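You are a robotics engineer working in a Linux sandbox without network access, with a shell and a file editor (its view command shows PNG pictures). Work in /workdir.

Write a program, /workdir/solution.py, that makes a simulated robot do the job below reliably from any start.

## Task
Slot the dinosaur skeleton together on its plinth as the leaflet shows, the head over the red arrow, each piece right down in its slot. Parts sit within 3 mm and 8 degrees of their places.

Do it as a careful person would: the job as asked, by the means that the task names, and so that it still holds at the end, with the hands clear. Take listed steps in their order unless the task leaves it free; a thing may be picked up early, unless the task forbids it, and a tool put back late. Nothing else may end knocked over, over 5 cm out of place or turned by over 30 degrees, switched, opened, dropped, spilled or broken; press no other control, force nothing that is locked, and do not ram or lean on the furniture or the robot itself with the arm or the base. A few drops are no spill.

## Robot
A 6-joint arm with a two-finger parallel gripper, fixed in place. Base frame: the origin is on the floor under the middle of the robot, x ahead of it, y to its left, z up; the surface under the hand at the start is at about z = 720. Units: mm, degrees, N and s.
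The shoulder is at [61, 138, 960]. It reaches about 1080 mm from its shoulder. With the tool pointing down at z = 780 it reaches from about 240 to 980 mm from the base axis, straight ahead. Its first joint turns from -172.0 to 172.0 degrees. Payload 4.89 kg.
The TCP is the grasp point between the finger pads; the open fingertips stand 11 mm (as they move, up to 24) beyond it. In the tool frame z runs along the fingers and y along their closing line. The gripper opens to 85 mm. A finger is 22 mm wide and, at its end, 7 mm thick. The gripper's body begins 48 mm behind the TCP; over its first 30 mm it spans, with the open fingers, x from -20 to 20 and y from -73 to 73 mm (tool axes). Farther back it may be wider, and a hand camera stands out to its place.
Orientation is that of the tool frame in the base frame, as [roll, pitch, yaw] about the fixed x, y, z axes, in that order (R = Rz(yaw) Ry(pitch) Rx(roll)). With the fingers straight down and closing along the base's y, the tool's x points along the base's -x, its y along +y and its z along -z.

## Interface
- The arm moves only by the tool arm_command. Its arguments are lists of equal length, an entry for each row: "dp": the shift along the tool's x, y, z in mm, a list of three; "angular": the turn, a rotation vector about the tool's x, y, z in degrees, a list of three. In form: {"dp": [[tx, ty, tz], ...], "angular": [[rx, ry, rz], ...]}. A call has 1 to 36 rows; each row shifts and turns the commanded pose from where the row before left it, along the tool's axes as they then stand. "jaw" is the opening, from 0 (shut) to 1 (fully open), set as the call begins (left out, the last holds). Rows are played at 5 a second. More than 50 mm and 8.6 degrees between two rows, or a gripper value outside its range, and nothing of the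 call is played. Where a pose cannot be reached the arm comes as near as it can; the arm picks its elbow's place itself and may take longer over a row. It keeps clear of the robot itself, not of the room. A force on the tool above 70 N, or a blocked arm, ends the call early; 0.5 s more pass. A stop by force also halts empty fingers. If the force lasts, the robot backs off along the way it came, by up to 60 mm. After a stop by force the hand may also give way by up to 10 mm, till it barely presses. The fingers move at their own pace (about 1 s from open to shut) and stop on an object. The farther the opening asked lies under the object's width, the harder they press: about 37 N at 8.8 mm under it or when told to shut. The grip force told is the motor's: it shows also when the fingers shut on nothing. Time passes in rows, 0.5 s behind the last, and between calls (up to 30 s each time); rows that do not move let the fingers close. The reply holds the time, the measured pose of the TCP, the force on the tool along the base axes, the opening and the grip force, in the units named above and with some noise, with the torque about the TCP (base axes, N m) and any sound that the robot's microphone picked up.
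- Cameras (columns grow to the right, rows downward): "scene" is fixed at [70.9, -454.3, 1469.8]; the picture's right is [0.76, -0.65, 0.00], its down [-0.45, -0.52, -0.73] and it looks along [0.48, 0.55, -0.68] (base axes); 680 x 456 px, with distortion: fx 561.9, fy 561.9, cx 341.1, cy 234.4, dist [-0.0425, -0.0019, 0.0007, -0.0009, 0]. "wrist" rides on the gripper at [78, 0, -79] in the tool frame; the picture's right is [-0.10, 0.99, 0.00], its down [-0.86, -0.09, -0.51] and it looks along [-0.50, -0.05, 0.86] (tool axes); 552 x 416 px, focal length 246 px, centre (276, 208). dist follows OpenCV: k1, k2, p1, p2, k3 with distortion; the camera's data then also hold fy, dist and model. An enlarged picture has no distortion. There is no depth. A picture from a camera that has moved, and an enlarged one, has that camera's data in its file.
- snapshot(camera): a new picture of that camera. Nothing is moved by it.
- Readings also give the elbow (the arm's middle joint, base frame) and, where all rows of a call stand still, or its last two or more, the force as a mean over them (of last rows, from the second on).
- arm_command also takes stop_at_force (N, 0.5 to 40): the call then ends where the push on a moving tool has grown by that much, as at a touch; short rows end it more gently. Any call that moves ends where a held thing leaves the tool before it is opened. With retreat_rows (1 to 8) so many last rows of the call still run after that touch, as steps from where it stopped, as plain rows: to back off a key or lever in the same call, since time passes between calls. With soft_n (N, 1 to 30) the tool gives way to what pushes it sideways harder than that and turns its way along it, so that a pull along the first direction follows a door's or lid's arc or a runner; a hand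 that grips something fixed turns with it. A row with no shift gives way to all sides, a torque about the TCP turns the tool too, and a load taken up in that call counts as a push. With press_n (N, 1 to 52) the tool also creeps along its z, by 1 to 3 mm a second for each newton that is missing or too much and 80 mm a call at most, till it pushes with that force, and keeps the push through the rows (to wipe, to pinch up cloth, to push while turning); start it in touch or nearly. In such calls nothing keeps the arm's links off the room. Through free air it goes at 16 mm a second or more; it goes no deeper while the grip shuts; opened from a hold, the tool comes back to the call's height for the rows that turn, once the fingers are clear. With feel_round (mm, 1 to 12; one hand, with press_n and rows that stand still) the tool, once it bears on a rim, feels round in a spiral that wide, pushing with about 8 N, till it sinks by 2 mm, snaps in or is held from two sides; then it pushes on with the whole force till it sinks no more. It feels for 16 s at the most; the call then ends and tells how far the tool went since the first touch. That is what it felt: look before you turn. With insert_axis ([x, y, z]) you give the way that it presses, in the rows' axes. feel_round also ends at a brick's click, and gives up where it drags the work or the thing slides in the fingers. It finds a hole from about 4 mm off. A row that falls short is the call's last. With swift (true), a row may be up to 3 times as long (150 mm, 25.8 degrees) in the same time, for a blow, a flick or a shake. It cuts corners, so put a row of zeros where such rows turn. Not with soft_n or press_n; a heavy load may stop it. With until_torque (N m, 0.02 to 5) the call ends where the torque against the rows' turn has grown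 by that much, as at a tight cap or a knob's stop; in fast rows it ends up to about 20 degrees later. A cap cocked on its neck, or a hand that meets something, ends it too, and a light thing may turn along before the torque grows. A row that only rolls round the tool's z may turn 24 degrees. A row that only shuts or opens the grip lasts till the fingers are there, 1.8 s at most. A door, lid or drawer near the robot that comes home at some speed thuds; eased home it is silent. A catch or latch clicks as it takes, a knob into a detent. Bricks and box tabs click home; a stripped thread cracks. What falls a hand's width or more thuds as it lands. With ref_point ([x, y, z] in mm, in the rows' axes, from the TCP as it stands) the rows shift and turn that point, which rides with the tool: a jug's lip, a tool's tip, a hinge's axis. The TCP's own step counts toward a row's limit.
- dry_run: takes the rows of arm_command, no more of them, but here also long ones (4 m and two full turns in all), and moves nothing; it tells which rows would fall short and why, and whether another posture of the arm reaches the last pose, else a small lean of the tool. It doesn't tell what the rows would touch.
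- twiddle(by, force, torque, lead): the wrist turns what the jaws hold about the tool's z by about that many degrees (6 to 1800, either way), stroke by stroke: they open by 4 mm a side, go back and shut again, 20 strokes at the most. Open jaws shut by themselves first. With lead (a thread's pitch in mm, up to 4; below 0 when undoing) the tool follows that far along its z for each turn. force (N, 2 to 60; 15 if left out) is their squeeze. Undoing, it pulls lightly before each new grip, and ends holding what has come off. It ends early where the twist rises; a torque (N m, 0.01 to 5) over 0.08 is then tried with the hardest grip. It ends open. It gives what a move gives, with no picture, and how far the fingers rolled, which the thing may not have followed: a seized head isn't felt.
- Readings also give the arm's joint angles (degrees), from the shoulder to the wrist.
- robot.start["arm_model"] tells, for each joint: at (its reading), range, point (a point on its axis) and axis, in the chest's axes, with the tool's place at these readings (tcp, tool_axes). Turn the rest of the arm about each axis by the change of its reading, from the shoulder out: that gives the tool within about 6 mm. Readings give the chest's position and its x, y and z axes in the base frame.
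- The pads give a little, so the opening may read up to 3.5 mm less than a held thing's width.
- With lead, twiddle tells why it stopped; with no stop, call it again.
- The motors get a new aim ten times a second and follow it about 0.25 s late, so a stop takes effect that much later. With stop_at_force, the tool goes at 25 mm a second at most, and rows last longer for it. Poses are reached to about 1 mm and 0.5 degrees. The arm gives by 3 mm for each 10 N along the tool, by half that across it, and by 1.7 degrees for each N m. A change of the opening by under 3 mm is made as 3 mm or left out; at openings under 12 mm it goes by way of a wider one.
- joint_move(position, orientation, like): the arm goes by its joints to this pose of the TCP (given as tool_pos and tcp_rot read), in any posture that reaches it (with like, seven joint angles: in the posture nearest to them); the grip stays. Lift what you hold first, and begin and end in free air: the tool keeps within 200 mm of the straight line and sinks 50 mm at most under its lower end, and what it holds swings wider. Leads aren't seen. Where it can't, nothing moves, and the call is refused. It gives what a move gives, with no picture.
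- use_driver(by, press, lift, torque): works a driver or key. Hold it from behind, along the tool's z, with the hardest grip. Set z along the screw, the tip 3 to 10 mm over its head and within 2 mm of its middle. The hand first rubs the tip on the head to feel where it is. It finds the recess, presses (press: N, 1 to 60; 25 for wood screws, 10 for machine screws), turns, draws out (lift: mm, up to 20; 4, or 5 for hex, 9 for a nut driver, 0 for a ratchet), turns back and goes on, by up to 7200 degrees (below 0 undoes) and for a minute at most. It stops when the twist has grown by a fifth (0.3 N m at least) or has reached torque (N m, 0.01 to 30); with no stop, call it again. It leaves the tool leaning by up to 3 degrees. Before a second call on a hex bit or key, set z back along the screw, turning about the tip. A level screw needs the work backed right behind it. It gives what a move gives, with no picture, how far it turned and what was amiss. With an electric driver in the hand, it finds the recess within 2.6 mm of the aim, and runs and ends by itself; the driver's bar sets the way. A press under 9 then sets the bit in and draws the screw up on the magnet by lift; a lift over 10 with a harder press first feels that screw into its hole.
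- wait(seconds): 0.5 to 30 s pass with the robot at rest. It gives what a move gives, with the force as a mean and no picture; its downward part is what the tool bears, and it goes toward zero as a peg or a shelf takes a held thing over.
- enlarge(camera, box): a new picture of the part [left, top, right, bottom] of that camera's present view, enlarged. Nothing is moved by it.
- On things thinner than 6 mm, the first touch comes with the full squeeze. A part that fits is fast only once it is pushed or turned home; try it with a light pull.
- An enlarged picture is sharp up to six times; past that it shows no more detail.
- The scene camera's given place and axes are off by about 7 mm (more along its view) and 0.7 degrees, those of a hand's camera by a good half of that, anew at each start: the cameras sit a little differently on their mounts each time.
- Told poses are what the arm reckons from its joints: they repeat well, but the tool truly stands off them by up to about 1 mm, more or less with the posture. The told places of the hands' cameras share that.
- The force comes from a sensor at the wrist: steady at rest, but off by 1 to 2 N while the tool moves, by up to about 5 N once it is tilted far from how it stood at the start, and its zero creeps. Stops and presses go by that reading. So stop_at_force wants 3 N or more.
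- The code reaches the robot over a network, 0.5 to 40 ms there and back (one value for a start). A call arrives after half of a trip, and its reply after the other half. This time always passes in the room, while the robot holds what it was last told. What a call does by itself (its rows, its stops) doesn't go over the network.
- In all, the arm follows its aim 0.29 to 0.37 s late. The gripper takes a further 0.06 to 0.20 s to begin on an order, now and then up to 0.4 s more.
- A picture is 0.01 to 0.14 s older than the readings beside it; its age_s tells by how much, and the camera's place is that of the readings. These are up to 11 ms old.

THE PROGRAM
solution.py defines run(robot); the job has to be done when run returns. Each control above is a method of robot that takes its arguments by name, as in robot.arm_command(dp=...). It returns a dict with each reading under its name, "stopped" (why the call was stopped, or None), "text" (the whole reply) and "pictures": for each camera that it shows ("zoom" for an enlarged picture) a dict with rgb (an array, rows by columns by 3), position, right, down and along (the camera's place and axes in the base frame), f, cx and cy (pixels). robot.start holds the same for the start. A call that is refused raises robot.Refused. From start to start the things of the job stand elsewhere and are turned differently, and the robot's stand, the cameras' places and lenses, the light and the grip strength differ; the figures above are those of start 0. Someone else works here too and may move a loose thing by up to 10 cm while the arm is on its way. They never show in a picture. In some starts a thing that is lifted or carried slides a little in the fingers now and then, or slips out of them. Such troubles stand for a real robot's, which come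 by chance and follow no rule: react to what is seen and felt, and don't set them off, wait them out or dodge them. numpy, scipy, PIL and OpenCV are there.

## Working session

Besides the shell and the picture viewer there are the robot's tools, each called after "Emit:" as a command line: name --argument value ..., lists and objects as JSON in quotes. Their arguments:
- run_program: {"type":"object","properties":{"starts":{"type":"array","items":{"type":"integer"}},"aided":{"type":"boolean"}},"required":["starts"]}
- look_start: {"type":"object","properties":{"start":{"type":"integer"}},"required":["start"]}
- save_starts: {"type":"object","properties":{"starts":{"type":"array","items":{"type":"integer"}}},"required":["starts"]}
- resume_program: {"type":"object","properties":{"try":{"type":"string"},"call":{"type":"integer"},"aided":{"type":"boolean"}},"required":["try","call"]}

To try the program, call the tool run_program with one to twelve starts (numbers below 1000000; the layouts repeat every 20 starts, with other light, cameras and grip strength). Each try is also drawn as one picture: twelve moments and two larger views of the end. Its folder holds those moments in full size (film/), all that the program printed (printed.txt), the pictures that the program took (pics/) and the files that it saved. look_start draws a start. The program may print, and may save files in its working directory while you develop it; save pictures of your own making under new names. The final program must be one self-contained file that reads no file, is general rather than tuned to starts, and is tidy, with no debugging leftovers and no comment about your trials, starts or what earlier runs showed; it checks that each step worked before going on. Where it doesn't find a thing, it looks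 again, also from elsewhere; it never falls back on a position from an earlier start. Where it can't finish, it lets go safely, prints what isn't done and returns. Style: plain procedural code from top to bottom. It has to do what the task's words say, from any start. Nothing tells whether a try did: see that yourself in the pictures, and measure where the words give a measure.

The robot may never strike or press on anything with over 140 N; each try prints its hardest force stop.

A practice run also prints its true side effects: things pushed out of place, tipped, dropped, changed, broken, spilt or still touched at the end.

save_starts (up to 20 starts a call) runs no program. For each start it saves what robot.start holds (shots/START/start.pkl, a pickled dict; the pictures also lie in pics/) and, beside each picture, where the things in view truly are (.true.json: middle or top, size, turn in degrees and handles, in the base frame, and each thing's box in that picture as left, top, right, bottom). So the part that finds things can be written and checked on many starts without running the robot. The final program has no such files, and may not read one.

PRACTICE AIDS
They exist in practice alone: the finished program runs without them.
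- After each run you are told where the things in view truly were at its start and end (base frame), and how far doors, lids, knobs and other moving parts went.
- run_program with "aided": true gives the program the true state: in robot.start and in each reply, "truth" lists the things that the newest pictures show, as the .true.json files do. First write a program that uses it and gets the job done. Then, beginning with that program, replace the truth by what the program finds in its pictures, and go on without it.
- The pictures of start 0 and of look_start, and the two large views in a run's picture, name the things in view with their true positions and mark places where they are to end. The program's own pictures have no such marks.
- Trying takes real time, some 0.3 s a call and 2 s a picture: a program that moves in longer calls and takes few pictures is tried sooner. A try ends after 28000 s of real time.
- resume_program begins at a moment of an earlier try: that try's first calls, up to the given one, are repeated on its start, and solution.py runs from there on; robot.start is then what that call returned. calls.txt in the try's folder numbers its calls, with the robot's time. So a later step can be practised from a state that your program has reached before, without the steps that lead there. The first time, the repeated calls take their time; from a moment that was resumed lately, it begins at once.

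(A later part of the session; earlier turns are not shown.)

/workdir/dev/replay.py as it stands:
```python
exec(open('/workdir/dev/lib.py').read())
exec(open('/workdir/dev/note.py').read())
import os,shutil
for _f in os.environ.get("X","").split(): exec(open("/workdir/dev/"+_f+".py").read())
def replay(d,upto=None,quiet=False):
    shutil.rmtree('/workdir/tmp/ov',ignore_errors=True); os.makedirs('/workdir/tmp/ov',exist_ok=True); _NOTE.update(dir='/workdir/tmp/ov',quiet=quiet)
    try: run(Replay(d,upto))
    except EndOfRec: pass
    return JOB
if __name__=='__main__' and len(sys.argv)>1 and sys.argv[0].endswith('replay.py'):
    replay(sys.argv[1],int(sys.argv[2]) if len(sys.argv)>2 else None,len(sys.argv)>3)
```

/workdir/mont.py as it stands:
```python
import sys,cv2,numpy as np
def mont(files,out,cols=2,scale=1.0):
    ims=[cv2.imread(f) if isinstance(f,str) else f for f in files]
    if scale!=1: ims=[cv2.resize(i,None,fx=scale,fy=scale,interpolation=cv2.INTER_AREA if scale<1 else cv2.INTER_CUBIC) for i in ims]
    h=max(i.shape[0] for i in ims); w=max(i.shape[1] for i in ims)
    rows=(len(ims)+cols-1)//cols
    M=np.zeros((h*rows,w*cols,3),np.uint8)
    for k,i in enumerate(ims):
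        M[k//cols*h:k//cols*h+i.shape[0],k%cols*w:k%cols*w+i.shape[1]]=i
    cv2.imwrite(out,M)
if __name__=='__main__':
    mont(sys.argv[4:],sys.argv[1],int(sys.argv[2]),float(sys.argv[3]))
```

```bash
cd /workdir && cat src/80_place.py
```

```text
# ---------------------------------------------------------------- measuring the skeleton

def both_views(job, points, margin):
    cameras = ["wrist", "scene"] if job["scene usable"] else ["wrist"]
    return [view for view in (look(job, camera, points, margin) for camera in cameras) if view]


def shows(job, body, views):
    """Whether a body shows at its pose: fairly in all the views, or clearly in one."""
    return (support(job, body, views) > 0.55
            or any(support(job, body, [view]) > 0.78 for view in views))


def carry_along(job, number, before):
    """Moves the later parts of the skeleton as this part has moved from the pose before."""
    for body in job["skeleton"][number + 1:]:
        if not body["held"]:
            body["pose"] = job["skeleton"][number]["pose"] @ inverse(before) @ body["pose"]


def track_plinth(job):
    """Measures the plinth anew; False if it does not show near its place."""
    plinth, before = job["plinth"], job["plinth"]["pose"]
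    views = both_views(job, corners_of(job, plinth), 20)
    align(job, plinth, views, [8, 8, 0, 0, 0, 3], count=1500)
    refine(job, [plinth], views, [free(plinth, [3, 3, 0.3, 0.01, 0.01, 2]),
                                  free(job["mounts"]["scene"], [0.4, 0.4, 0.4, 1e-3, 1e-3, 1e-3])])
    carry_along(job, 0, before)
    note("plinth", [support(job, plinth, [v]) for v in views], six(inverse(before) @ plinth["pose"])[[0, 1, 2, 5]], bodies=[plinth], views=views, job=job)  #D
    return support(job, plinth, views) > 0.5


def locate_plinth(job):
    """Follows the loose plinth, and seeks it if it has gone; False if it is not found.

    The tool ends where it stood against the plinth.
    """
    plinth, scale, scene = job["plinth"], job["scale"], job["mounts"]["scene"]["pose"]
    station, height = inverse(plinth["pose"]) @ tool_pose(job), plinth["pose"][2, 3]
    if track_plinth(job):
        return True
    job["mounts"]["scene"]["pose"] = scene
    travel(job, job["work"] @ pointing_down((0, 0, 320), 0), load=110, settle=2)
    found = find_plinth(job, height + scale * PLINTH_SIZE[2] / 2)
    job["scale"], before = scale, plinth["pose"]
    if found:
        (x, y), yaw = found["pose"][:2, 3], heading(found["pose"][:3, 0])
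        plinth["pose"] = shift(x, y, height) @ turn(yaw * Z)
        carry_along(job, 0, before)
    travel(job, plinth["pose"] @ station, load=110, settle=2)
    return track_plinth(job)


def overhangs(piece):
    """Whether a piece's place is beyond the legs, so that a push on it rocks the backbone."""
    return abs(piece["along"]) > LEG_PLACE


def hip_at(job, end):
    """The backbone's joint with a leg, in the backbone's axes; end is positive toward the head."""
    return np.sign(end) * LEG_PLACE * job["scale"] * X


def follow_backbone(job, end, rock=4):
    """Refits the backbone, which may have rocked by so many degrees on the leg at one end."""
    backbone = job["skeleton"][3]
    before, hip = backbone["pose"], hip_at(job, end)
    views = both_views(job, corners_of(job, backbone), 10 + 2 * rock)
    _, gap, astray = off_seat(job, backbone, hip)
    backbone["pose"] = before @ shift(0, max(-gap, 0), -astray)
    align(job, backbone, views, rock * np.array([0.6, 0.2, 0, 0.4, 0.2, 1]), hip, count=250 * rock)
    refine(job, [backbone], views, [free(backbone, [2, 0.7, 0.15, 1.5, 0.5, 2], hip)], (4, 2, 2))
    carry_along(job, 3, before)
    note("    bb", off_seat(job, backbone, hip), off_seat(job, backbone, -hip), [support(job, backbone, [v]) for v in views], bodies=[backbone], views=views, job=job)  #D
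    return views


def measure_joint(job, piece, doubt):
    """Measures how the piece sits in the fingers, and the parts beneath that it slots into.

    It may have slid by doubt times the usual. False if one of them does not show.
    """
    bearers = job["skeleton"][1:3] if piece["kind"] == "backbone" else job["skeleton"][3:4]
    bodies, corners = [piece] + bearers, corners_of(job, piece)
    views = both_views(job, np.vstack([corners, corners - 35 * Z]), 20)
    pads, before = apply(inverse(piece["pose"]), 15 * Z), [body["pose"] for body in bodies]
    align(job, piece, views[-1:], doubt * np.array([5, 5, 0, 0, 0, 8]), pads, 3000 * doubt)
    freedoms = [free(piece, [3, 3, 0.3, 0.3, 0.15, 3], pads)]
    freedoms += [free(body, [0.5, 0.2, 0.3, 0.8, 0.15, 0.15]) for body in bearers]
    refine(job, bodies, views, freedoms, (6, 4, 3, 2, 2))
    for b, b0 in zip(bodies, before): note("joint", b["kind"], [support(job, b, [v]) for v in views], six(inverse(b0) @ b["pose"]))  #D
    note(None, bodies=bodies, views=views, job=job)  #D
    if all(shows(job, body, views) for body in bodies):
        return True
    for body, place in zip(bodies, before):
        body["pose"] = place
    return False


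def joint_of(job, piece):
    """The point, in a piece's axes, that comes to bear on its seat."""
    if piece["kind"] in (*LEGS, "backbone"):
        return np.zeros(3)
    return crossings(piece["kind"], 0).min() * job["scale"] * Y


def off_seat(job, piece, point=None):
    """How far a piece's joint stands from its seat: sideways, up the slot and out of its plane."""
    point = joint_of(job, piece) if point is None else point
    place = tool_pose(job) @ piece["pose"] if piece["held"] else piece["pose"]
    return apply(inverse(seat_of(job, piece)) @ place, point) - point


# ---------------------------------------------------------------- slotting a piece in

def tool_for(job, piece, height):
    """The tool pose that holds a piece so far over its seat; a cross piece may face either way."""
    place = seat_of(job, piece) @ shift(0, height, 0)
    turns = (0,) if piece["kind"] == "backbone" else (0, 180)
    ahead = heading(job["work"][:3, 0])
    return min((place @ turn(angle * Y) @ inverse(piece["pose"]) for angle in turns),
               key=lambda tool: abs(wrapped(tool_yaw(tool) - ahead)))


def load_on(job, piece):
    """The force on the held piece, in the axes of its seat."""
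    return (force_on(job) - job["idle force"]) @ seat_of(job, piece)[:3, :3]


def _state(job, piece, what):  #D
    note("  " + what, off_seat(job, piece), load_on(job, piece), np.degrees(seat_of(job, piece)[2, 2]), (job["reading"]["stopped"] or "")[:50])  #D
def enter_plinth(job, piece):
    """Gets a leg's feet into their slot, which has no lead-in; False if they stay on its rim.

    The leg leans, so that the low edge of its feet dips into the slot. Under a light push it slides
    up to the slot's wall and is then righted.
    """
    rim = PLINTH_SLOT_DEPTH * job["scale"]
    mouth = tool_for(job, piece, rim + 1.5) @ piece["pose"]
    rows = [(-1.8, 10)] * 5 + [(offset, 10) for offset in np.linspace(-1.2, 4, 9)]
    rows += zip(np.linspace(4, 0.5, 11), np.linspace(10, 0, 11))
    poses = [mouth @ shift(0, 0, offset) @ turn(lean * X) @ inverse(piece["pose"])
             for offset, lean in rows]
    move(job, poses[0], step=5)
    move(job, *poses[1:], settle=3, press_n=4.5)
    _state(job, piece, "enter")  #D
    return off_seat(job, piece)[1] < rim - 1.5


def enter_joint(job, piece):
    """Lowers the held piece into the mouth of its joint; False if it meets the rim instead."""
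    depth = 17 if overhangs(piece) else 13
    move(job, tool_for(job, piece, JOINT_DEPTH + 3), step=5)
    move(job, tool_for(job, piece, depth), step=1.5, stop_at_force=12)
    _state(job, piece, "enter")  #D
    return off_seat(job, piece)[1] < depth + 5


def push_home(job, piece):
    """Pushes the held piece down its tight slot in short strokes, giving way to side loads."""
    last_gap = last_push = np.inf
    for _ in range(40):
        gap, load = off_seat(job, piece)[1], load_on(job, piece)
        _state(job, piece, "push")  #D
        bears = gap < 1.3 and last_gap - gap < 0.4 and load[1] > last_push + 1
        if bears or gap < -1.2 or load[1] > 25 or not holding(job, piece):
            break
        stroke = np.clip(0.2 * load, -0.8, 0.8) * (1, 0, 1) - np.clip(gap, 1.2, 2.5) * Y
        move_by(job, seat_of(job, piece)[:3, :3] @ stroke)
        last_gap, last_push = gap, load[1]
    ease_off(job, piece)


def ease_off(job, piece):
    """Takes most of the push off a seated piece."""
    move_by(job, ARM_GIVE * max(load_on(job, piece)[1] - 4, 0) * Z)


def wiggle_to(job, piece, target, amplitude):
    """Moves the tool to a target close by, rolling the held piece to and fro in its slot."""
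    tool, seat = tool_pose(job), seat_of(job, piece)
    step, pivot = inverse(tool) @ target, seat @ shift(*joint_of(job, piece) + 4 * Y)
    rolls = amplitude * np.array([1, 1, 0, -1, -1, 0] * 3 + [0.6, 0.6, 0, -0.3, -0.3, 0])
    move(job, *(pivot @ turn(roll * Z) @ inverse(pivot)
                @ nudged(tool, min(row / 18, 1) * np.r_[step[:3, 3], turn_of(step)])
                for row, roll in enumerate(rolls, 1)), settle=2)


def wiggle_home(job, piece):
    """Works the held piece down a slot beyond the legs, where a plain push would tip the backbone.

    Rolled to and fro, the slot's sides slip in turn under a light push. What rocking is left, the
    hand leans with, or the piece would jam.
    """
    backbone, hip = job["skeleton"][3], hip_at(job, piece["along"])
    rest, last_gap = backbone["pose"], np.inf
    for _ in range(20):
        follow_backbone(job, piece["along"])
        _state(job, piece, "push")  #D
        gap, push = off_seat(job, piece)[1], load_on(job, piece)[1]
        bears = gap < 1.3 and (last_gap - gap < 0.4 or push > 3)
        if bears or gap < 0.3 or push > 10 or not holding(job, piece):
            break
        sliding = gap > 12 and last_gap - gap > 0.7
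        rock = 0 if sliding else turn_of(inverse(rest) @ backbone["pose"])[2]
        rocked = nudged(rest, np.array([0, 0, 0, 0, 0, rock]), hip) @ inverse(backbone["pose"])
        lead, amplitude = (4, 7) if sliding else (2.2, 5)
        wiggle_to(job, piece, rocked @ tool_for(job, piece, max(gap - lead, -0.7)), amplitude)
        last_gap = gap


def drive_home(job, piece):
    """Takes the held piece from the mouth of its slot to its seat, and lets go."""
    if overhangs(piece):
        wiggle_home(job, piece)
    else:
        push_home(job, piece)
    piece.update(pose=tool_pose(job) @ piece["pose"], held=False)
    set_jaws(job, free_opening(piece))
    move_by(job, 45 * piece["pose"][:3, 1], step=8, settle=0)


def free_opening(piece):
    """How far the jaws can open round a piece that stands among its neighbours."""
    return 10 if piece["kind"].endswith("rib") else 13


def slot_in(job, piece):
    """Pushes the piece that is held over its slot home and lets go; False if it does not go in."""
    enter = enter_plinth if piece["kind"] in LEGS else enter_joint
    for attempt in range(1, 5):
        if not (holding(job, piece) and locate_plinth(job)):
            break
        job["idle force"] = force_on(job)
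        if measure_joint(job, piece, attempt) and enter(job, piece):
            drive_home(job, piece)
            return True
        move(job, tool_for(job, piece, HOVER), step=5, settle=2)
    return False


# ---------------------------------------------------------------- checking and pressing home

def grip_from_above(job, piece, point):
    """The tool pose with the fingertips on the faces of a placed piece, at a point in its axes."""
    ahead = heading(job["work"][:3, 0])
    yaw = ahead + wrapped(2 * (heading(piece["pose"][:3, 2]) + 90 - ahead)) / 2
    return pointing_down(apply(piece["pose"], point) + fingertip_reach(THICKNESS) * Z, yaw)


def close_on(job, piece, grip, opening):
    """Goes down to a grip on a placed piece and shuts the jaws; False if they do not hold it."""
    travel(job, grip @ shift(0, 0, -40), settle=2, jaw=opening / 85)
    job["idle force"], piece["width"] = force_on(job), THICKNESS
    if move(job, grip, step=3, stop_at_force=5):
        set_jaws(job, 0)
    note("  regrip", job["reading"]["opening"], job["reading"]["force"])  #D
    if holding(job, piece):
        return True
    set_jaws(job, opening)
    move(job, grip @ shift(0, 0, -45), step=8, settle=2)
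    return False


def hover_over(job, along):
    """Brings the hand camera over a place along the skeleton."""
    x, y, _ = apply(job["plinth"]["pose"], along * job["scale"] * X)
    ahead = heading(job["work"][:3, 0])
    travel(job, pointing_down((x, y, clear_height(job)), ahead), settle=2)


def reseat_backbone(job, end, views):
    """Grips the backbone's top edge over one leg, guides it into that leg and pushes it down."""
    backbone, leg, scale = job["skeleton"][3], job["skeleton"][1 if end > 0 else 2], job["scale"]
    before, seat, hip = backbone["pose"], seat_of(job, backbone), hip_at(job, end)
    align(job, leg, views, [0, 0, 0, 6, 0, 0], count=100)
    refine(job, [leg], views, [free(leg, [0.1, 0.1, 0.2, 3, 0.2, 0.05])])
    aside, gap, _ = off_seat(job, backbone, hip)
    grip = grip_from_above(job, backbone, hip + 16 * scale * Y)
    held = between_pads(grip, before)
    astray = (hip_of(job, leg) - apply(grip @ held, hip - 11 * scale * Y)) * (1, 1, 0)
    note("  leg", off_seat(job, leg, 92 * Y), astray, [support(job, leg, [v]) for v in views], bodies=[leg], views=views, job=job)  #D
    if close_on(job, backbone, grip, 26):
        if gap > 9:
            move(job, shift(0, 0, 2) @ grip, shift(*(astray + 2 * Z)) @ grip, step=1.5)
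            move(job, shift(*(astray + (7 - gap) * Z)) @ grip, step=1.2, stop_at_force=8)
        home = seat @ shift(-np.clip(aside / 2, -0.8, 0.8), 0, 0) @ inverse(held)
        note("  entered", (tool_pose(job) - home)[:3, 3], job["reading"]["force"], (job["reading"]["stopped"] or "")[:50])  #D
        move(job, shift(0, 0, -5.5) @ home, step=1.2, stop_at_force=18)
        note("  reseat", (tool_pose(job) - home)[:3, 3], job["reading"]["force"], (job["reading"]["stopped"] or "")[:50])  #D
        ease_off(job, backbone)
        move_by(job, (home - tool_pose(job))[:3, 3] * (1, 1, 0))
        note("  centred", (tool_pose(job) - home)[:3, 3], job["reading"]["force"])  #D
        set_jaws(job, 20)
        backbone["pose"] = tool_pose(job) @ held
        carry_along(job, 3, before)


def settle_backbone(job, end):
    """Sees that the backbone is right down in both legs, with these upright; False if it is not."""
    backbone = job["skeleton"][3]
    for allowed in (1.2, 1.2, 1.4, 1.6, 2.0, 2.5):
        hover_over(job, -30 * np.sign(end))
        locate_plinth(job)
        views = follow_backbone(job, end, 10)
        if not shows(job, backbone, views):
            views = follow_backbone(job, -end, 20)
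        if not shows(job, backbone, views):
            return False
        offsets = {end: off_seat(job, backbone, hip_at(job, end)) for end in (1, -1)}
        higher = max(offsets, key=lambda end: offsets[end][1])
        note("BACK", *offsets.values(), turn_of(inverse(seat_of(job, backbone)) @ backbone["pose"])[0])  #D
        if abs(offsets[higher][0]) < allowed and offsets[higher][1] < allowed:
            return True
        reseat_backbone(job, higher, views)
    return False


def measure_placed(job, piece, gap):
    """Measures a piece that stands about so far over its seat; False if it does not show."""
    hover_over(job, piece["along"] + 60 * np.sign(piece["along"]))
    bearer, joint = job["skeleton"][0 if piece["kind"] in LEGS else 3], joint_of(job, piece)
    piece["pose"] = seat_of(job, piece) @ shift(0, gap, 0)
    views = [dict(view, mount=dict(view["mount"]))
             for view in both_views(job, corners_of(job, piece), 40)]
    cameras = [free(view["mount"], [0.7, 0.7, 0.4, 1e-3, 1e-3, 1e-3]) for view in views]
    refine(job, [bearer], views, cameras, (4, 2))
    align(job, piece, views, [0, 5, 0.5, 5, 2, 2], joint, count=1500)
    refine(job, [bearer, piece], views, [free(piece, [0.2, 2, 0.3, 2, 1.5, 1.5], joint), *cameras])
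    note("CHECK", piece["kind"], off_seat(job, piece), turn_of(inverse(seat_of(job, piece)) @ piece["pose"]), [support(job, piece, [v]) for v in views], bodies=[piece, bearer], views=views, job=job)  #D
    return shows(job, piece, views)


def push_again(job, piece):
    """Grips a piece that stands partway down its slot, rights it and pushes it home."""
    gap = off_seat(job, piece)[1]
    grip = grip_from_above(job, piece, np.append(GRIPS[piece["kind"]][0], 0) * job["scale"])
    if close_on(job, piece, grip, free_opening(piece) + 3 * (gap > 9)):
        piece.update(pose=between_pads(tool_pose(job), piece["pose"]), held=True)
        if gap > 9:
            move(job, tool_for(job, piece, max(gap, 14)), step=1.5)
            measure_joint(job, piece, 1)
            move(job, tool_for(job, piece, 13), step=1.5, stop_at_force=12)
        drive_home(job, piece)


def settle_piece(job, piece):
    """Sees that a placed piece is right down, and pushes again if not; False if it is not then."""
    if piece["kind"] == "backbone":
        return settle_backbone(job, 1)
    for allowed in (1.8, 2.0, 2.3, 2.6):
        if overhangs(piece) and not settle_backbone(job, piece["along"]):
            return False
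        gap = max(off_seat(job, piece)[1], 0)
        if not (measure_placed(job, piece, gap)
                or locate_plinth(job) and measure_placed(job, piece, gap)
                or measure_placed(job, piece, gap + 10)):
            return False
        if off_seat(job, piece)[1] < allowed:
            return True
        push_again(job, piece)
    return False
```

```bash
cd /workdir && cat src/70_pick.py
```

```text
# ---------------------------------------------------------------- planning grips and ways

def hip_of(job, leg):
    """The end of a placed leg's slot."""
    return apply(placing_of(job, leg, None), crossings(leg["kind"], 0).max() * Y)


def seat_of(job, piece):
    """Where a piece is to end, given where the parts beneath it now stand."""
    kind, along, scale = piece["kind"], piece["along"], job["scale"]
    built = {body["kind"]: body["pose"] for body in job["skeleton"]}
    floor = built["plinth"] @ shift(0, 0, (PLINTH_SIZE[2] / 2 - PLINTH_SLOT_DEPTH) * scale)
    if kind in LEGS:
        return floor @ shift(along * scale, 0, 0) @ pose(np.c_[Y, Z, X])
    if kind == "backbone":
        hip = scale * crossings("foreleg", 0).max()
        fore, hind = apply(inverse(floor), [hip_of(job, leg) for leg in job["skeleton"][1:3]])
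        along, across, _ = (fore + hind) / 2
        place = shift(0 if "backbone" in built else along, across, hip)
        return floor @ place @ turn(heading(fore - hind) * Z) @ turn(90 * X)
    foot = crossings("backbone", along).max() - crossings(kind, 0).min()
    return built["backbone"] @ shift(along * scale, foot * scale, 0) @ turn(90 * Y)


def map_surroundings(job, piece):
    """Notes points on all that stands round a piece, and the board's largest free spots."""
    ground, dark, seen = grid_points(job, 8), 0, 0
    for view in job["survey"]:
        _, saturation, value = hsv_of(view)
        pixels, clear = project(view, ground)[0], uncovered(job, view)
        dark = dark + look_up(clear * (saturation < 0.3) * (value < 0.45), pixels)
        seen = seen + look_up(clear, pixels)
    inset = (np.array(BOARD_SIZE) / 2 - abs(apply(inverse(job["work"]), ground)[..., :2])).min(2)
    racks = ((2 * dark < seen) & (inset > 22)).astype(np.uint8)
    racks = cv2.morphologyEx(racks, cv2.MORPH_OPEN, np.ones((3, 3))) > 0
    leaflet = [(LEAFLET_FOOT + z / 2, y, z)
               for y in range(-340, 341, 12) for z in range(30, 270, 12)]
    room = cv2.distanceTransform(((2 * dark > seen) & (inset > 0)).astype(np.uint8), cv2.DIST_L2, 3)
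    rim = (room > 0) & (room < 5) & (inset < 35)
    points = [ground[::2, ::2][racks[::2, ::2]], ground[rim] - 10 * Z, apply(job["work"], leaflet)]
    for body in without(job["skeleton"] + job["loose"], piece):
        shape = KIT[body["kind"]]
        points.append(apply(placing_of(job, body, None),
                            np.vstack([shape["edges"][::3, 0], shape["face"] + shape["half"] * Z])))
    job["obstacles"], job["spots"] = np.vstack(points), []
    for _ in range(3):
        job["spots"].append(ground.reshape(-1, 3)[room.argmax()] - 8 * Z)
        room[np.linalg.norm(ground - job["spots"][-1], axis=2) < 120] = 0


def struck(points, plates):
    """Which of the points lie in one of these plates."""
    hit = np.zeros(len(points), bool)
    for shape, placing in plates:
        near = np.flatnonzero(abs((points - placing[:3, 3]) @ placing[:3, 2]) < shape["half"])
        local = apply(inverse(placing), points[near])[:, :2]
        boxed = ((local > shape["low"]) & (local < shape["high"])).all(1)
        hit[near[boxed]] |= inside(shape, local[boxed])
    return hit


def clashes(points, plates, floor):
    """How many of the points lie in these plates; reaching under the floor counts as many."""
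    lowest = min(placing[2, 3] + (shape["sides"][0] @ placing[2, :2]).min()
                 - shape["half"] * abs(placing[2, 2]) for shape, placing in plates)
    return struck(points, plates).sum() + 200 * (lowest < floor)


def lean_of(tool):
    return np.degrees(np.arccos(np.clip(-tool[2, 2], -1, 1)))


def awkwardness(job, piece, grip, place):
    """What speaks against having the hand at this grip while the piece rests at a place."""
    tool = place @ inverse(grip["held"])
    yaw = abs(wrapped(tool_yaw(tool) - heading(job["work"][:3, 0])))
    if lean_of(tool) > STEEPEST_LEAN or yaw > 135:
        return np.inf
    lowest = corners_of(job, dict(piece, pose=place, held=False))[:, 2].min()
    floor, back = min(job["work"][2, 3] - 5, lowest - 8), tool @ shift(0, 0, -grip["approach"])
    stages = (tool, back, shift(0, 0, 40) @ back, shift(0, 0, 80) @ back)
    return yaw / 100 + sum(clashes(job["obstacles"], arm_plates(stage, grip["opening"], 2), floor)
                           for stage in stages)


def squared(place):
    """The upright axes that are nearest to a standing piece's."""
    return turn((heading(place[:3, 2]) + 90) * Z) @ turn(90 * X)


def between_pads(tool, place):
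    """A piece's pose in the tool frame once the pads have squared and centred it."""
    held = inverse(tool) @ place
    pivot = apply(inverse(held), 12 * Z) * (1, 1, 0)
    normal, up = Y * np.sign(held[1, 2]), unit(held[:3, 1] * (1, 0, 1))
    axes = np.c_[np.cross(up, normal), up, normal]
    return pose(axes, apply(held, pivot) * (1, 0, 1)) @ shift(*-pivot)


def pinches_of(kind):
    mirrored = [(-x, y, -angle, width) for x, y, angle, width in PINCHES[kind] if x]
    return PINCHES[kind] + (mirrored if kind != "backbone" else [])


def face_grips(job, piece):
    """The grips on a piece's faces; with those from its top it can be slotted in.

    Where the piece lies flatter than the tool can lean, the jaws take it askew and square it.
    """
    kind, place, scale, grips = piece["kind"], piece["pose"], job["scale"], []
    axes = squared(place) if upright(piece) and on_board(job, piece) else pose(place[:3, :3])
    holds = list(product(GRIPS[kind], (0, -15, 15, -30, 30), [True]))
    points = GRIPS[kind] + [(x, y) for x, y, _, width in pinches_of(kind) if width < 40]
    holds += product(points, range(-180, 180, 20), [False])
    for (point, lean, final), way, opening in product(holds, (1, -1), (22, 13)):
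        depth = ((KIT[kind]["outline"] - point) @ turn(lean * Z)[:2, 1]).max() * scale
        tips = (shift(*apply(place, np.append(point, 0) * scale)) @ axes @ turn(lean * Z)
                @ pose(np.c_[way * X, way * Z, -Y]))
        askew = max(lean_of(tips) - STEEPEST_LEAN + 1, 0)
        righting = np.array([0, 0, 0, np.copysign(askew, tips[2, 1]), 0, 0])
        tips = nudged(tips, righting, -depth / 2 * Z)
        cost = (abs(lean) / 10 if final else 8) + 4 * (opening < 22) + askew / 5
        if depth < 60 and askew < 37:
            grips.append({"held": shift(0, 0, fingertip_reach(THICKNESS)) @ inverse(tips) @ place,
                          "final": final, "width": THICKNESS, "approach": depth + 10,
                          "opening": opening + depth * np.sin(np.radians(askew)),
                          "askew": askew, "cost": cost})
    return grips


def edge_grip(job, place, pinch, lean, way):
    """A pinch on a fallen piece's edges, with the pads' low corners at its lower face."""
    x, y, angle, width = np.multiply(pinch, (job["scale"], job["scale"], 1, job["scale"]))
    normal = np.copysign(1, place[2, 2]) * Z
    closing, toward = apply(turn(angle * Z), (way * X, Y))
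    sine, cosine = np.sin(np.radians(lean)), np.cos(np.radians(lean))
    fingers = -cosine * normal - sine * toward
    back, rise = np.clip(lean / 3.5, -11, 11) * cosine, 11 * abs(sine) - 2.3
    tips = pose(np.c_[np.cross(closing, fingers), closing, fingers],
                (x, y, 0) - back * toward + rise * normal)
    return {"held": shift(0, 0, fingertip_reach(width)) @ inverse(tips), "final": False, "askew": 0,
            "width": width, "approach": 30, "opening": min(width + 11, 85), "cost": 8 + abs(x) / 20}


def edge_grips(job, piece):
    leans = (0, 20, -20, 35, -35, 48, -48, 65, -65, 85, -85)
    return [edge_grip(job, piece["pose"], *choice)
            for choice in product(pinches_of(piece["kind"]), leans, (1, -1))]


def held_pose(tool, piece, grip):
    """A loose piece's pose in the tool frame once the jaws have shut on it."""
    if grip["width"] == THICKNESS:
        return between_pads(tool, piece["pose"])
    return inverse(tool) @ piece["pose"]


def resting_places(job, piece):
    """Where a piece can be put down for a better grip, each with a cost.

    A cross piece goes on a free spot. The backbone, too long for that, is laid across the legs.
    """
    kind, shape, places = piece["kind"], KIT[piece["kind"]], []
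    spots, axes, yaws = job["spots"], pose(job["work"][:3, :3]), range(0, 360, 45)
    if kind == "backbone":
        spots = [np.mean([apply(placing_of(job, leg, None), KIT[leg["kind"]]["high"][1] * Y)
                          for leg in job["skeleton"][1:3]], 0)]
        axes, yaws = pose(job["plinth"]["pose"][:3, :3]), (0, 180)
    for (cost, tilt, roll), yaw, spot in product(RESTING_POSTURES, yaws, spots):
        posture = axes @ turn(yaw * Z) @ turn(tilt * X) @ turn(roll * Z)
        x, y, _ = apply(posture, shape["face"].mean(0))
        foot = apply(posture, shape["edges"][:, 0])[:, 2].min()
        place = shift(*spot - job["scale"] * np.array([x, y, foot])) @ posture
        if tilt % 180 == 0:
            next_grips = [edge_grip(job, place, PINCHES[kind][0], 48, way) for way in (1, -1)]
            cost += min(15, *(awkwardness(job, piece, grip, place) for grip in next_grips))
        if tilt % 180 == 0 or kind != "backbone":
            places.append((cost, place))
    return places


def cheapest(options, extra_cost, count):
    """The cheapest few of some (cost, option) pairs once an extra cost is added to each."""
    found = []
    for cost, option in sorted(options, key=lambda entry: entry[0]):
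        if sum(other <= cost for other, _ in found) < count:
            found.append((cost + extra_cost(option), option))
    return [entry for entry in sorted(found, key=lambda entry: entry[0])[:count] if entry[0] < 150]


def grip_plans(job, piece):
    """Grips on a loose piece, the best first; each has a resting place unless it is final."""
    def cost_of(grip):
        tool = piece["pose"] @ inverse(grip["held"])
        failures = sum(gap_between(tool, other) < 10 for other in job["failed grips"])
        return 12 * failures + awkwardness(job, piece, grip, piece["pose"])

    grips = [(grip["cost"], grip) for grip in face_grips(job, piece) + edge_grips(job, piece)]
    places, plans = resting_places(job, piece), []
    for cost, grip in cheapest(grips, cost_of, 8 if upright(piece) else 60):
        ends = [(0, None)] if grip["final"] else cheapest(
            places, lambda place: awkwardness(job, piece, grip, place), 3)
        plans += [(cost + extra, dict(grip, place=place)) for extra, place in ends]
    return cheapest(plans, lambda plan: 0, 40)


def lifted(job, piece, grip, tool):
    """The tool pose at which a piece, taken at this one, is clear of where it rested."""
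    taken = dict(piece, pose=tool @ held_pose(tool, piece, grip))
    rested, lowest = (corners_of(job, body)[:, 2].min() for body in (piece, taken))
    normal = taken["pose"][:3, 2]
    way = Z - normal[2] * normal if abs(normal[2]) < 0.3 else Z
    return shift(*(max(job["work"][2, 3] + CARRYING_HEIGHT, rested + 22) - lowest) * way) @ tool


def plan_grip(job, piece):
    """The best grip on a loose piece that the arm can reach, with its route, or else None."""
    map_surroundings(job, piece)
    for _, grip in grip_plans(job, piece):
        tool = piece["pose"] @ inverse(grip["held"])
        back, raised = tool @ shift(0, 0, -grip["approach"]), lifted(job, piece, grip, tool)
        carried = dict(piece, pose=held_pose(tool, piece, grip), width=grip["width"])
        if grip["final"]:
            end = tool_for(job, carried, HOVER)
        else:
            end = shift(0, 0, CARRYING_HEIGHT) @ grip["place"] @ inverse(carried["pose"])
        note("plan", _, grip["final"], grip["width"], grip["opening"], "lean", lean_of(tool), lean_of(end), "yaw", tool_yaw(tool), tool_yaw(end), apply(inverse(job["work"]), end[:3, 3]))  #D
        if in_reach(job, back, tool, end, shift(0, 0, -HOVER) @ end):
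            for route in low_routes(job, carried, raised, end):
                if in_reach(job, tool, *route):
                    return dict(grip, tool=tool, route=route)
    return None


def low_routes(job, piece, start, end):
    """Routes for a held piece from start to end, as low as the things about allow, best first."""
    board, loop = job["work"][2, 3], KIT[piece["kind"]]["outline"] * job["scale"]
    outline = apply(piece["pose"], np.insert(loop, 2, 0, 1))

    def plates(tool, margin):
        load = [(plate(loop, THICKNESS + 2 * margin), tool @ piece["pose"] @ shift(*margin * way))
                for way in (X, -X, -Y)]
        return load + arm_plates(tool, piece["width"], margin / 2)

    apart = {margin: job["obstacles"][~struck(job["obstacles"], plates(start, margin))]
             for margin in (2, 8)}

    def crowding(tool):
        return sum(clashes(apart[margin], plates(tool, margin), board) for margin in apart)

    def at_height(tool, height):
        return shift(0, 0, board + height - apply(tool, outline)[:, 2].min()) @ tool

    def in_lane(tool, lane):
        across = apply(inverse(job["work"]) @ tool, outline)[:, 0].mean()
        return shift(*(lane - across) * job["work"][:3, 0]) @ tool

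    ways = [[start, pose(start[:3, :3], end[:3, 3]), end]]
    ways += [[start, in_lane(tool, lane), in_lane(end, lane), in_lane(end, max(lane, -115)), end]
             for lane in LANES for tool in (start, pose(end[:3, :3], start[:3, 3]))]
    routes = []
    for way in ways:
        cost, poses = 0, [start]
        for first, last in zip(way, way[1:]):
            path = path_between(*(at_height(tool, CARRYING_HEIGHT) for tool in (first, last)), 9, 3)
            rise = max(start[2, 3] - path[0][2, 3], 0) if first is start else 0
            while rise < 200 and any(crowding(shift(0, 0, rise) @ tool) for tool in path[::-1]):
                rise += 8
            corners = [at_height(tool, CARRYING_HEIGHT + rise) for tool in (first, last)]
            near_edge = apply(inverse(job["work"]) @ last, outline)[:, 0].mean() < -110
            cost += len(path) * (1 + rise / 30) ** 2 * (1 + 3 * near_edge)
            cost += 20 * sum(map(crowding, path_between(poses[-1], corners[0], 30)))
            poses += corners
        routes.append((-cost, [tool for before, tool in zip(poses, poses[1:] + [end])
                               if gap_between(before, tool) > 0.5 or tool is end]))
    note("route", [-c for c, _ in routes])  #D
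    return [route for _, route in best_first(routes)]


# ---------------------------------------------------------------- taking and putting down

def holding(job, piece):
    return -4 < job["reading"]["opening"] - piece["width"] < (3 if piece["width"] < 7 else 6)


def withdraw(job, opening):
    """Opens the jaws and draws the fingers back the way they point."""
    set_jaws(job, opening)
    move(job, tool_pose(job) @ shift(0, 0, -45), step=8)


def still_there(job, piece):
    """Looks at a piece from just over it, and betters its pose by that view."""
    view = look(job, "wrist", corners_of(job, piece))
    if not view:
        return False
    refine(job, [piece], piece["views"] + [view], [free(piece, [2, 1, 2, 1, 2, 0.7])], (6, 4, 2))
    seen = dict(piece)
    job["loose"] = without(job["loose"], piece)
    refine(job, [seen], [view], [free(seen, [1, 1, 1, 1, 1, 0.7])], (6, 4, 2))
    there = support(job, seen, [view], 0.5) > 0.4
    note("seen", support(job, seen, [view], 0.5), distance(piece["kind"], seen["pose"], piece["pose"]), bodies=[seen], views=[view], job=job)  #D
    job["loose"].append(piece)
    return there


def grasp(job, piece, grip):
    """Brings the fingers round a loose piece and shuts them; False if they do not hold it then."""
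    back = shift(0, 0, -grip["approach"])
    if not (travel(job, grip["tool"] @ back, settle=2, jaw=grip["opening"] / 85)
            and still_there(job, piece)):
        job["failed grips"].append(grip["tool"])
        return False
    tool = pose(grip["tool"][:3, :3], (piece["pose"] @ inverse(grip["held"]))[:3, 3])
    job["idle force"] = force_on(job)
    if grip["width"] > THICKNESS:
        swing = fingertip_reach(grip["width"]) - fingertip_reach(grip["opening"])
        if move(job, tool @ shift(0, 0, swing - 3), step=3, stop_at_force=4):
            move(job, tool @ shift(0, 0, swing + 3), step=0.7, stop_at_force=3)
    else:
        swing = 0
        move(job, tool @ back, tool, step=5, stop_at_force=6)
    touched = bool(job["reading"]["stopped"])
    note("  touch", touched, six(inverse(tool) @ tool_pose(job)), job["reading"]["force"])  #D
    least_depth = swing - 4.5 if swing else 4 - 0.4 * grip["approach"]
    if (inverse(tool) @ tool_pose(job))[2, 3] > least_depth:
        if touched or swing:
            move(job, tool_pose(job) @ shift(0, 0, -(swing or 1)))
        if grip["askew"]:
            move(job, settle=8, jaw=0, soft_n=3)
        set_jaws(job, 0)
        note("grip", job["reading"]["opening"], job["reading"]["gripper_force"], job["reading"]["force"], six(inverse(tool) @ tool_pose(job)))  #D
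        if job["reading"]["opening"] > grip["width"] - 4:
            return True
    job["failed grips"].append(tool)
    withdraw(job, grip["opening"])
    return False


def carry(job, piece, route):
    """Follows a route with the held piece; where that is barred, it goes over everything."""
    if holding(job, piece) and not move(job, *route, settle=2) and holding(job, piece):
        travel(job, route[-1], load=110, settle=2)


def fetch(job, piece, grip):
    """Takes a loose piece and carries it over its slot or resting place; False if it is not there.

    A piece that is badly held, or so caught that something heavy comes up with it, is put back.
    """
    if not grasp(job, piece, grip):
        return False
    rest, tool = piece["pose"], tool_pose(job)
    raised = lifted(job, piece, grip, tool)
    piece.update(pose=held_pose(tool, piece, grip), held=True, width=grip["width"])
    move(job, raised, step=8 if holding(job, piece) else 2, settle=3)
    caught = (job["idle force"] - force_on(job))[2] > HEAVIEST_LOAD
    note("  up", job["reading"]["opening"], force_on(job) - job["idle force"], caught)  #D
    if not caught:
        carry(job, piece, grip["route"])
    piece["last held at"] = tool_pose(job)[:3, 3]
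    note("lift", job["reading"]["opening"], apply(inverse(job["work"]), tool_pose(job)[:3, 3]), (job["reading"]["stopped"] or "")[:60])  #D
    if holding(job, piece) and not caught:
        return True
    piece.update(pose=rest, held=False)
    if caught or job["reading"]["opening"] > grip["width"]:
        job["failed grips"].append(tool)
        move(job, tool, step=3, stop_at_force=8 if caught else 5)
        withdraw(job, grip["opening"])
    return False


def put_down(job, piece, place, opening):
    """Lowers the held piece onto its resting place and lets go."""
    views, pads = both_views(job, corners_of(job, piece), 20), apply(inverse(piece["pose"]), 20 * Z)
    _b = piece["pose"]  #D
    spans = np.array([3, 3, 3, 8, 2, 3] if piece["kind"] == "backbone" else [3, 3, 3, 8, 6, 10])
    align(job, piece, views, spans, pads)
    refine(job, [piece], views, [free(piece, spans / 2, pads)], (6, 4, 3, 2, 2))
    note("inhand", [support(job, piece, [v]) for v in views], six(inverse(_b) @ piece["pose"]), bodies=[piece], views=views, job=job)  #D
    tool = place @ inverse(piece["pose"])
    if move(job, shift(0, 0, 4) @ tool, step=4, stop_at_force=4):
        move(job, shift(0, 0, -4) @ tool, step=0.6, stop_at_force=3)
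    note("down", (tool_pose(job) - tool)[:3, 3], turn_of(inverse(tool) @ tool_pose(job)), job["reading"]["force"])  #D
    piece.update(pose=tool_pose(job) @ piece["pose"], held=False)
    withdraw(job, opening)


def drag_clear(job, piece):
    """Slides a fallen piece, under the fingertips, away from the things that hem it in."""
    placing, others = placing_of(job, piece, None), job["obstacles"]
    rim = apply(placing, KIT[piece["kind"]]["edges"][::5, 0])
    near = others[abs(others[:, 2] - rim[:, 2].min() - 20) < 20]

    def crowding(way):
        return sum(np.exp(-np.linalg.norm((near[:, None] - rim - share * way)[..., :2], axis=2)
                          .min(1) / 6).sum() for share in (0.5, 1))

    def touches(tool):
        return sum(struck(others, arm_plates(shift(*step) @ tool, 11, 2)).sum()
                   for step in (0 * Z, way, 60 * Z))

    way = min((apply(turn(angle * Z), 30 * X) for angle in range(0, 360, 20)), key=crowding)
    spot = apply(placing, (*GRIPS[piece["kind"]][0], 0))
    tools = [shift(*spot) @ turn(20 * lean) @ pointing_down(fingertip_reach(11) * Z, yaw)
             for lean, yaw in product((0 * X, X, -X, Y, -Y), (0, 45, -45, 90, -90))]
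    tool = min(tools, key=touches)
    if travel(job, shift(0, 0, 30) @ tool, settle=2, jaw=11 / 85):
        move(job, shift(0, 0, -2) @ tool, step=2, stop_at_force=4)
        note("DRAG", way, (tool_pose(job) - tool)[:3, 3], job["reading"]["force"])  #D
        if tool_pose(job)[2, 3] < tool[2, 3] + 15:
            move_by(job, way, step=3, press_n=4)
        withdraw(job, 11)
```

```bash
cd /workdir && cat dev/x6.py dev/t21.py dev/hv.py; cat dev/t19.py; cat tmp/a.txt tmp/b.txt | sort -k2,2 -s
```

```text
# ---- dev: record survey variants and close views
def _thin(v): return v and dict({k:v[k] for k in v if k not in('tone','distances','evidence')},rgb=cv2.imencode('.png',v['rgb'])[1])
def take_stock(job): job['scene usable']=False
def run(robot):
    import pickle
    job = {"robot": robot, "reading": robot.start, "skeleton": [], "loose": [], "random": np.random.default_rng(0)}
    globals()["JOB"] = job
    job["hand camera"] = inverse(tool_pose(job)) @ told_pose(robot.start["pictures"]["wrist"])
    if not set_up(job): return print('SET UP FAILED')
    work=job['work']; D={'whole':[],'mid':[],'half':[],'scene':[],'close':[]}; pv=[]; things=[]
    stations = list(zip([-20, 45, -60, 45, -60, 45, -60, 45, -20], range(-400, 401, 100)))
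    for across, along in stations:
        travel(job, work @ pointing_down((across, along, 225), 0), settle=2, jaw=1)
        r=robot.snapshot(camera='wrist'); t=r['truth']
        for o in (t['things'] if isinstance(t,dict) else t):
            if not any(q['name']==o['name'] and np.linalg.norm(np.subtract(q['centre'],o['centre']))<6 for q in things): things.append(o)
        D['whole'].append(_thin(make_view(r['pictures']['wrist'],job['mounts']['wrist'],tool_pose(job),job['reading']['opening'])))
        def part(a,b): return _thin(look(job,'wrist',apply(work,[(x,np.clip(y,-400,400),0) for x in(-130,130) for y in(a,b)])))
        D['mid'].append(part(along-240,along+240))
        D['half']+=[part(along+40*w,along+280*w) for w in(1,-1) if abs(along+200*w)<=400]
        if abs(along) == 400:
            far_half = [(x, y, z) for x in (-140, 160) for y in (0, -along) for z in (0, 90)]
            D['scene'].append(_thin(look(job, "scene", apply(work, far_half))))
            pv.append(look(job, "scene", corners_of(job, job["plinth"]), margin=40))
    job["scene usable"] = calibrate_scene_camera(job, pv); D['pv']=[_thin(v) for v in pv]
    names={'hind leg piece':'hind leg','foreleg piece':'foreleg','neck frill':'frill','horn piece':'horns'}
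    global fit_rolled
    def fit_rolled(job,piece):
        kept[:]=[_thin(v) for v in piece['views']]; return 0.7 if piece['kind']=='backbone' else 0
    for o in sorted(things,key=lambda o:-apply(inverse(work),o['centre'])[1]):
        k=names.get(o['name'],o['name'])
        if k in COLOURS:
            mid=(KIT[k]['low']+KIT[k]['high'])/2*job['scale']; kept=[]
            P=shift(*o['centre'])@turn((o['yaw']+(0 if k=='backbone' else -90))*Z)@turn(90*X)@shift(-mid[0],-mid[1],0)
            inspect(job,{'kind':k,'pose':P,'held':False,'merit':0.}); D['close'].append((k,P,kept))
    pickle.dump(({k:job[k] for k in job if k not in('robot','reading')},D,things),open('data.pkl','wb'))
    print(len(D['close']),job['scene usable'])
exec(open('/workdir/dev/hv.py').read())
cv2.setNumThreads(1)
for d in HRUNS[int(sys.argv[1])::2]:
  for var in sys.argv[2:]:
    job,D=hload(d); t=time.process_time()
    job['survey']=[fat(v) for k in var.split('+')+['scene'] for v in D[k] if v]; job['loose']=[]; line=f"{d[9:]:>4} {var:5} f{np.mean([v['f'] for v in job['survey'][:-2]]):.0f}"
    wanted=[k for k,_ in STEPS]
    for kind in COLOURS:
        found=piece_guesses(job,kind,False,10)
        for p in found: p['m1']=p['merit']; p['m2']=fit_loose(job,p,best_views(job,p),5); p['merit']=(p['m1']+p['m2'])/2
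        found=distinct(found,10); line+=' '+kind[:2]
        tr=[b for b in job['true'] if b['kind']==kind]
        line+=','.join(next(('%.0f'%(100*p['merit']) for p in found if alike(p,b)),'XX') for b in tr)
        line+='/%.0f'%(100*max([0]+[p['merit'] for p in found if not any(alike(p,b) for b in tr)]))
        job['loose']+=[p for p in found[:wanted.count(kind)] if p['merit']>.5]
    print(line,'%.0fs'%(time.process_time()-t),flush=True)
exec(open('/workdir/dev/replay.py').read())
_NOTE.update(dir=None)
def note(*a,**k): pass
HRUNS=sorted(os.path.basename(os.path.dirname(p)) for p in glob.glob('/workdir/runs/*/data.pkl'))
def fat(v):
    v=dict(v,rgb=cv2.imdecode(v['rgb'],1)); v['tone']=cv2.GaussianBlur(60*np.log(np.float32(v['rgb'])+45),(0,0),0.8); return v
def hload(d):
    job,D,things=pickle.load(open(f'/workdir/runs/{d}/data.pkl','rb'))
    job['true']=[{'kind':k,'pose':P,'held':False,'merit':1,'thin':vs} for k,P,vs in D['close']]
    job['reading']={'tcp_rot':[0,0,0],'tool_pos':[0,0,0]}
    return job,D
exec(open('/workdir/dev/hv.py').read())
out=[]
for d in HRUNS:
    job,D=hload(d); job['loose']=job['true']; W=job['work']; line=d[4:]+' '
    ref={}
    for cam,vs in(('wrist',[fat(v) for v in D['whole'][3:6]]),('scene',[fat(v) for v in D['pv'] if v])):
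        def col(pts): return np.median(np.vstack([look_up(v['rgb'],project(v,pts[unhidden(job,job['plinth'],v,pts)])[0]) for v in vs]),0)
        ref[cam]=col(apply(W,[(x,y,0.5) for x in(-100,-85,-75,75) for y in range(-120,121,20)])),col(apply(W,[(x,y,21) for x in(-45,0,45) for y in range(-60,61,15)]))
    sv=[fat(v) for v in D['scene'] if v]
    for b in job['true']:
        vs=[fat(v) for v in b['thin']]; m=fit_loose(job,b,vs,4)
        line+=f" {b['kind'][:2]}{100*support(job,b,vs,.5):.0f}"+(f"(c{colour_share(job,b,vs):.2f},m{m:.2f})" if m<support(job,b,vs,.5)-.01 else '')
        for cam,views in(('wrist',vs),('scene',sv)):
            c=[look_up(cv2.GaussianBlur(v['rgb'],(0,0),.8),project(v,visible_face(job,b,v))[0]) for v in views if abs(facing(job,b,v))>.12]
            if c and len(np.vstack(c))>30: out.append((d,cam,b['kind'],*ref[cam],np.vstack(c)))
    print(line); print('    ',ref)
pickle.dump(out,open('/workdir/tmp/col2.pkl','wb'))
  30 half  f430 fo72/39 hi81/41 baXX/54 la79,59/38 me64,66/44 sm46,70/50 fr70/38 ho66/42 ta56,71,73/46 69s
 118 half  f431 fo76/43 hi83/36 ba80/59 la85,54/43 me84,71/38 sm75,62/42 fr70/35 hoXX/51 ta86,84,66/41 64s
 127 half  f448 fo80/36 hi81/40 ba77/60 la88,83/40 me72,77/47 sm71,65/42 fr83/42 hoXX/55 ta69,63,84/33 65s
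 113 half  f433 fo77/38 hi74/39 ba69/50 la80,63/50 me74,69/48 sm67,76/43 fr57/34 ho76/50 ta77,77,80/41 68s
 124 half  f466 fo84/39 hi81/36 ba81/60 la83,82/52 me70,75/54 sm63,73/46 fr83/32 ho77/54 ta69,81,78/41 69s
 130 half  f475 fo70/38 hi79/42 baXX/56 la80,50/38 me68,61/45 sm64,70/47 fr52/32 hoXX/53 taXX,65,64/48 62s
  30 mid   f320 fo75/43 hi81/44 ba62/49 la80,53/38 me65,XX/47 smXX,70/51 fr60/35 ho51/49 taXX,53,XX/48 60s
 118 mid   f314 fo77/39 hi85/38 ba75/62 la83,62/42 me84,63/39 sm76,58/38 fr71/35 hoXX/56 ta81,71,61/41 56s
 127 mid   f330 fo75/41 hi83/42 ba77/58 la87,83/43 me73,79/42 sm73,60/45 fr86/47 ho73/52 ta65,64,72/39 57s
 113 mid   f344 fo77/42 hi80/38 ba72/56 la78,66/50 me73,68/47 sm70,74/46 fr60/37 ho79/49 ta66,74,67/39 58s
 124 mid   f343 fo87/43 hi75/36 ba78/59 la85,84/55 me69,77/48 sm64,74/53 fr84/39 ho77/53 ta58,70,67/40 58s
 130 mid   f343 fo75/42 hi80/44 baXX/57 la80,53/39 me73,60/45 sm63,71/52 fr57/39 hoXX/50 ta58,51,57/39 57s
  30 whole f209 fo79/45 hi81/46 baXX/54 la75,61/51 me65,58/46 sm51,71/55 fr61/40 ho64/49 ta58,62,54/39 59s
 118 whole f204 fo79/36 hi84/36 ba73/64 la80,58/47 me78,64/49 sm77,59/45 fr71/40 hoXX/57 ta69,59,65/39 57s
 127 whole f231 fo84/45 hi86/45 ba80/62 la88,84/44 me75,78/50 sm70,63/44 fr85/42 ho68/55 ta67,71,69/38 56s
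 131 whole f239 fo68/39 hi76/42 ba68/62 la77,58/57 me77,60/45 sm61,58/52 fr67/32 ho62/55 ta60,64,59/40 57s
 113 whole f210 fo84/47 hi81/43 ba68/64 la75,68/54 me75,73/52 sm78,81/49 fr65/35 ho76/53 ta68,69,68/37 57s
 124 whole f229 fo89/41 hi83/41 ba77/60 la88,86/47 me70,83/46 sm64,74/56 fr82/44 ho73/55 ta63,69,67/44 59s
 130 whole f248 fo77/45 hi81/48 ba62/56 la80,XX/44 me73,60/48 sm61,70/52 fr61/38 hoXX/51 taXX,49,54/51 55s
  32 whole f231 fo89/45 hi88/44 ba82/69 la85,81/55 me79,76/47 sm75,77/54 fr78/38 ho77/59 ta65,70,71/45 57s
```

```bash
cd /workdir && kill -- -$(cat /tmp/bash_jobs.1000/612f5b8970f8/pid); cat dev/replay.py dev/mont.py; cat dev/note.py
```

```text
exec(open('/workdir/dev/lib.py').read())
exec(open('/workdir/dev/note.py').read())
import os,shutil
for _f in os.environ.get("X","").split(): exec(open("/workdir/dev/"+_f+".py").read())
def replay(d,upto=None,quiet=False):
    shutil.rmtree('/workdir/tmp/ov',ignore_errors=True); os.makedirs('/workdir/tmp/ov',exist_ok=True); _NOTE.update(dir='/workdir/tmp/ov',quiet=quiet)
    try: run(Replay(d,upto))
    except EndOfRec: pass
    return JOB
if __name__=='__main__' and len(sys.argv)>1 and sys.argv[0].endswith('replay.py'):
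    replay(sys.argv[1],int(sys.argv[2]) if len(sys.argv)>2 else None,len(sys.argv)>3)

# ---- dev notes
import os as _os
_NOTE={'n':0,'dir':None,'quiet':False}
draw=globals().get("draw")
def _fmt(v):
    if isinstance(v,(float,np.floating)): return f'{v:.2f}'
    if isinstance(v,(list,tuple,np.ndarray)): return '['+' '.join(_fmt(x) for x in v)+']'
    return str(v)
def note(*a,bodies=None,views=None,job=None,truth=None):
    n=getattr(globals().get('JOB',{}).get('robot'),'n',0)
    if a[0] is not None:
        line=f'{n} '+' '.join(_fmt(v) for v in a)
        if _NOTE['dir']:
            if not _NOTE['quiet']: print(line)
        else: open('notes.txt','a').write(line+'\n')
    if views and _NOTE['dir']:
        for k,v in enumerate(views): cv2.imwrite(f"{_NOTE['dir']}/{n:03d}_{a[0] or 'joint'}_{k}.png",draw(job,v,bodies))cat: dev/mont.py: No such file or directory
```

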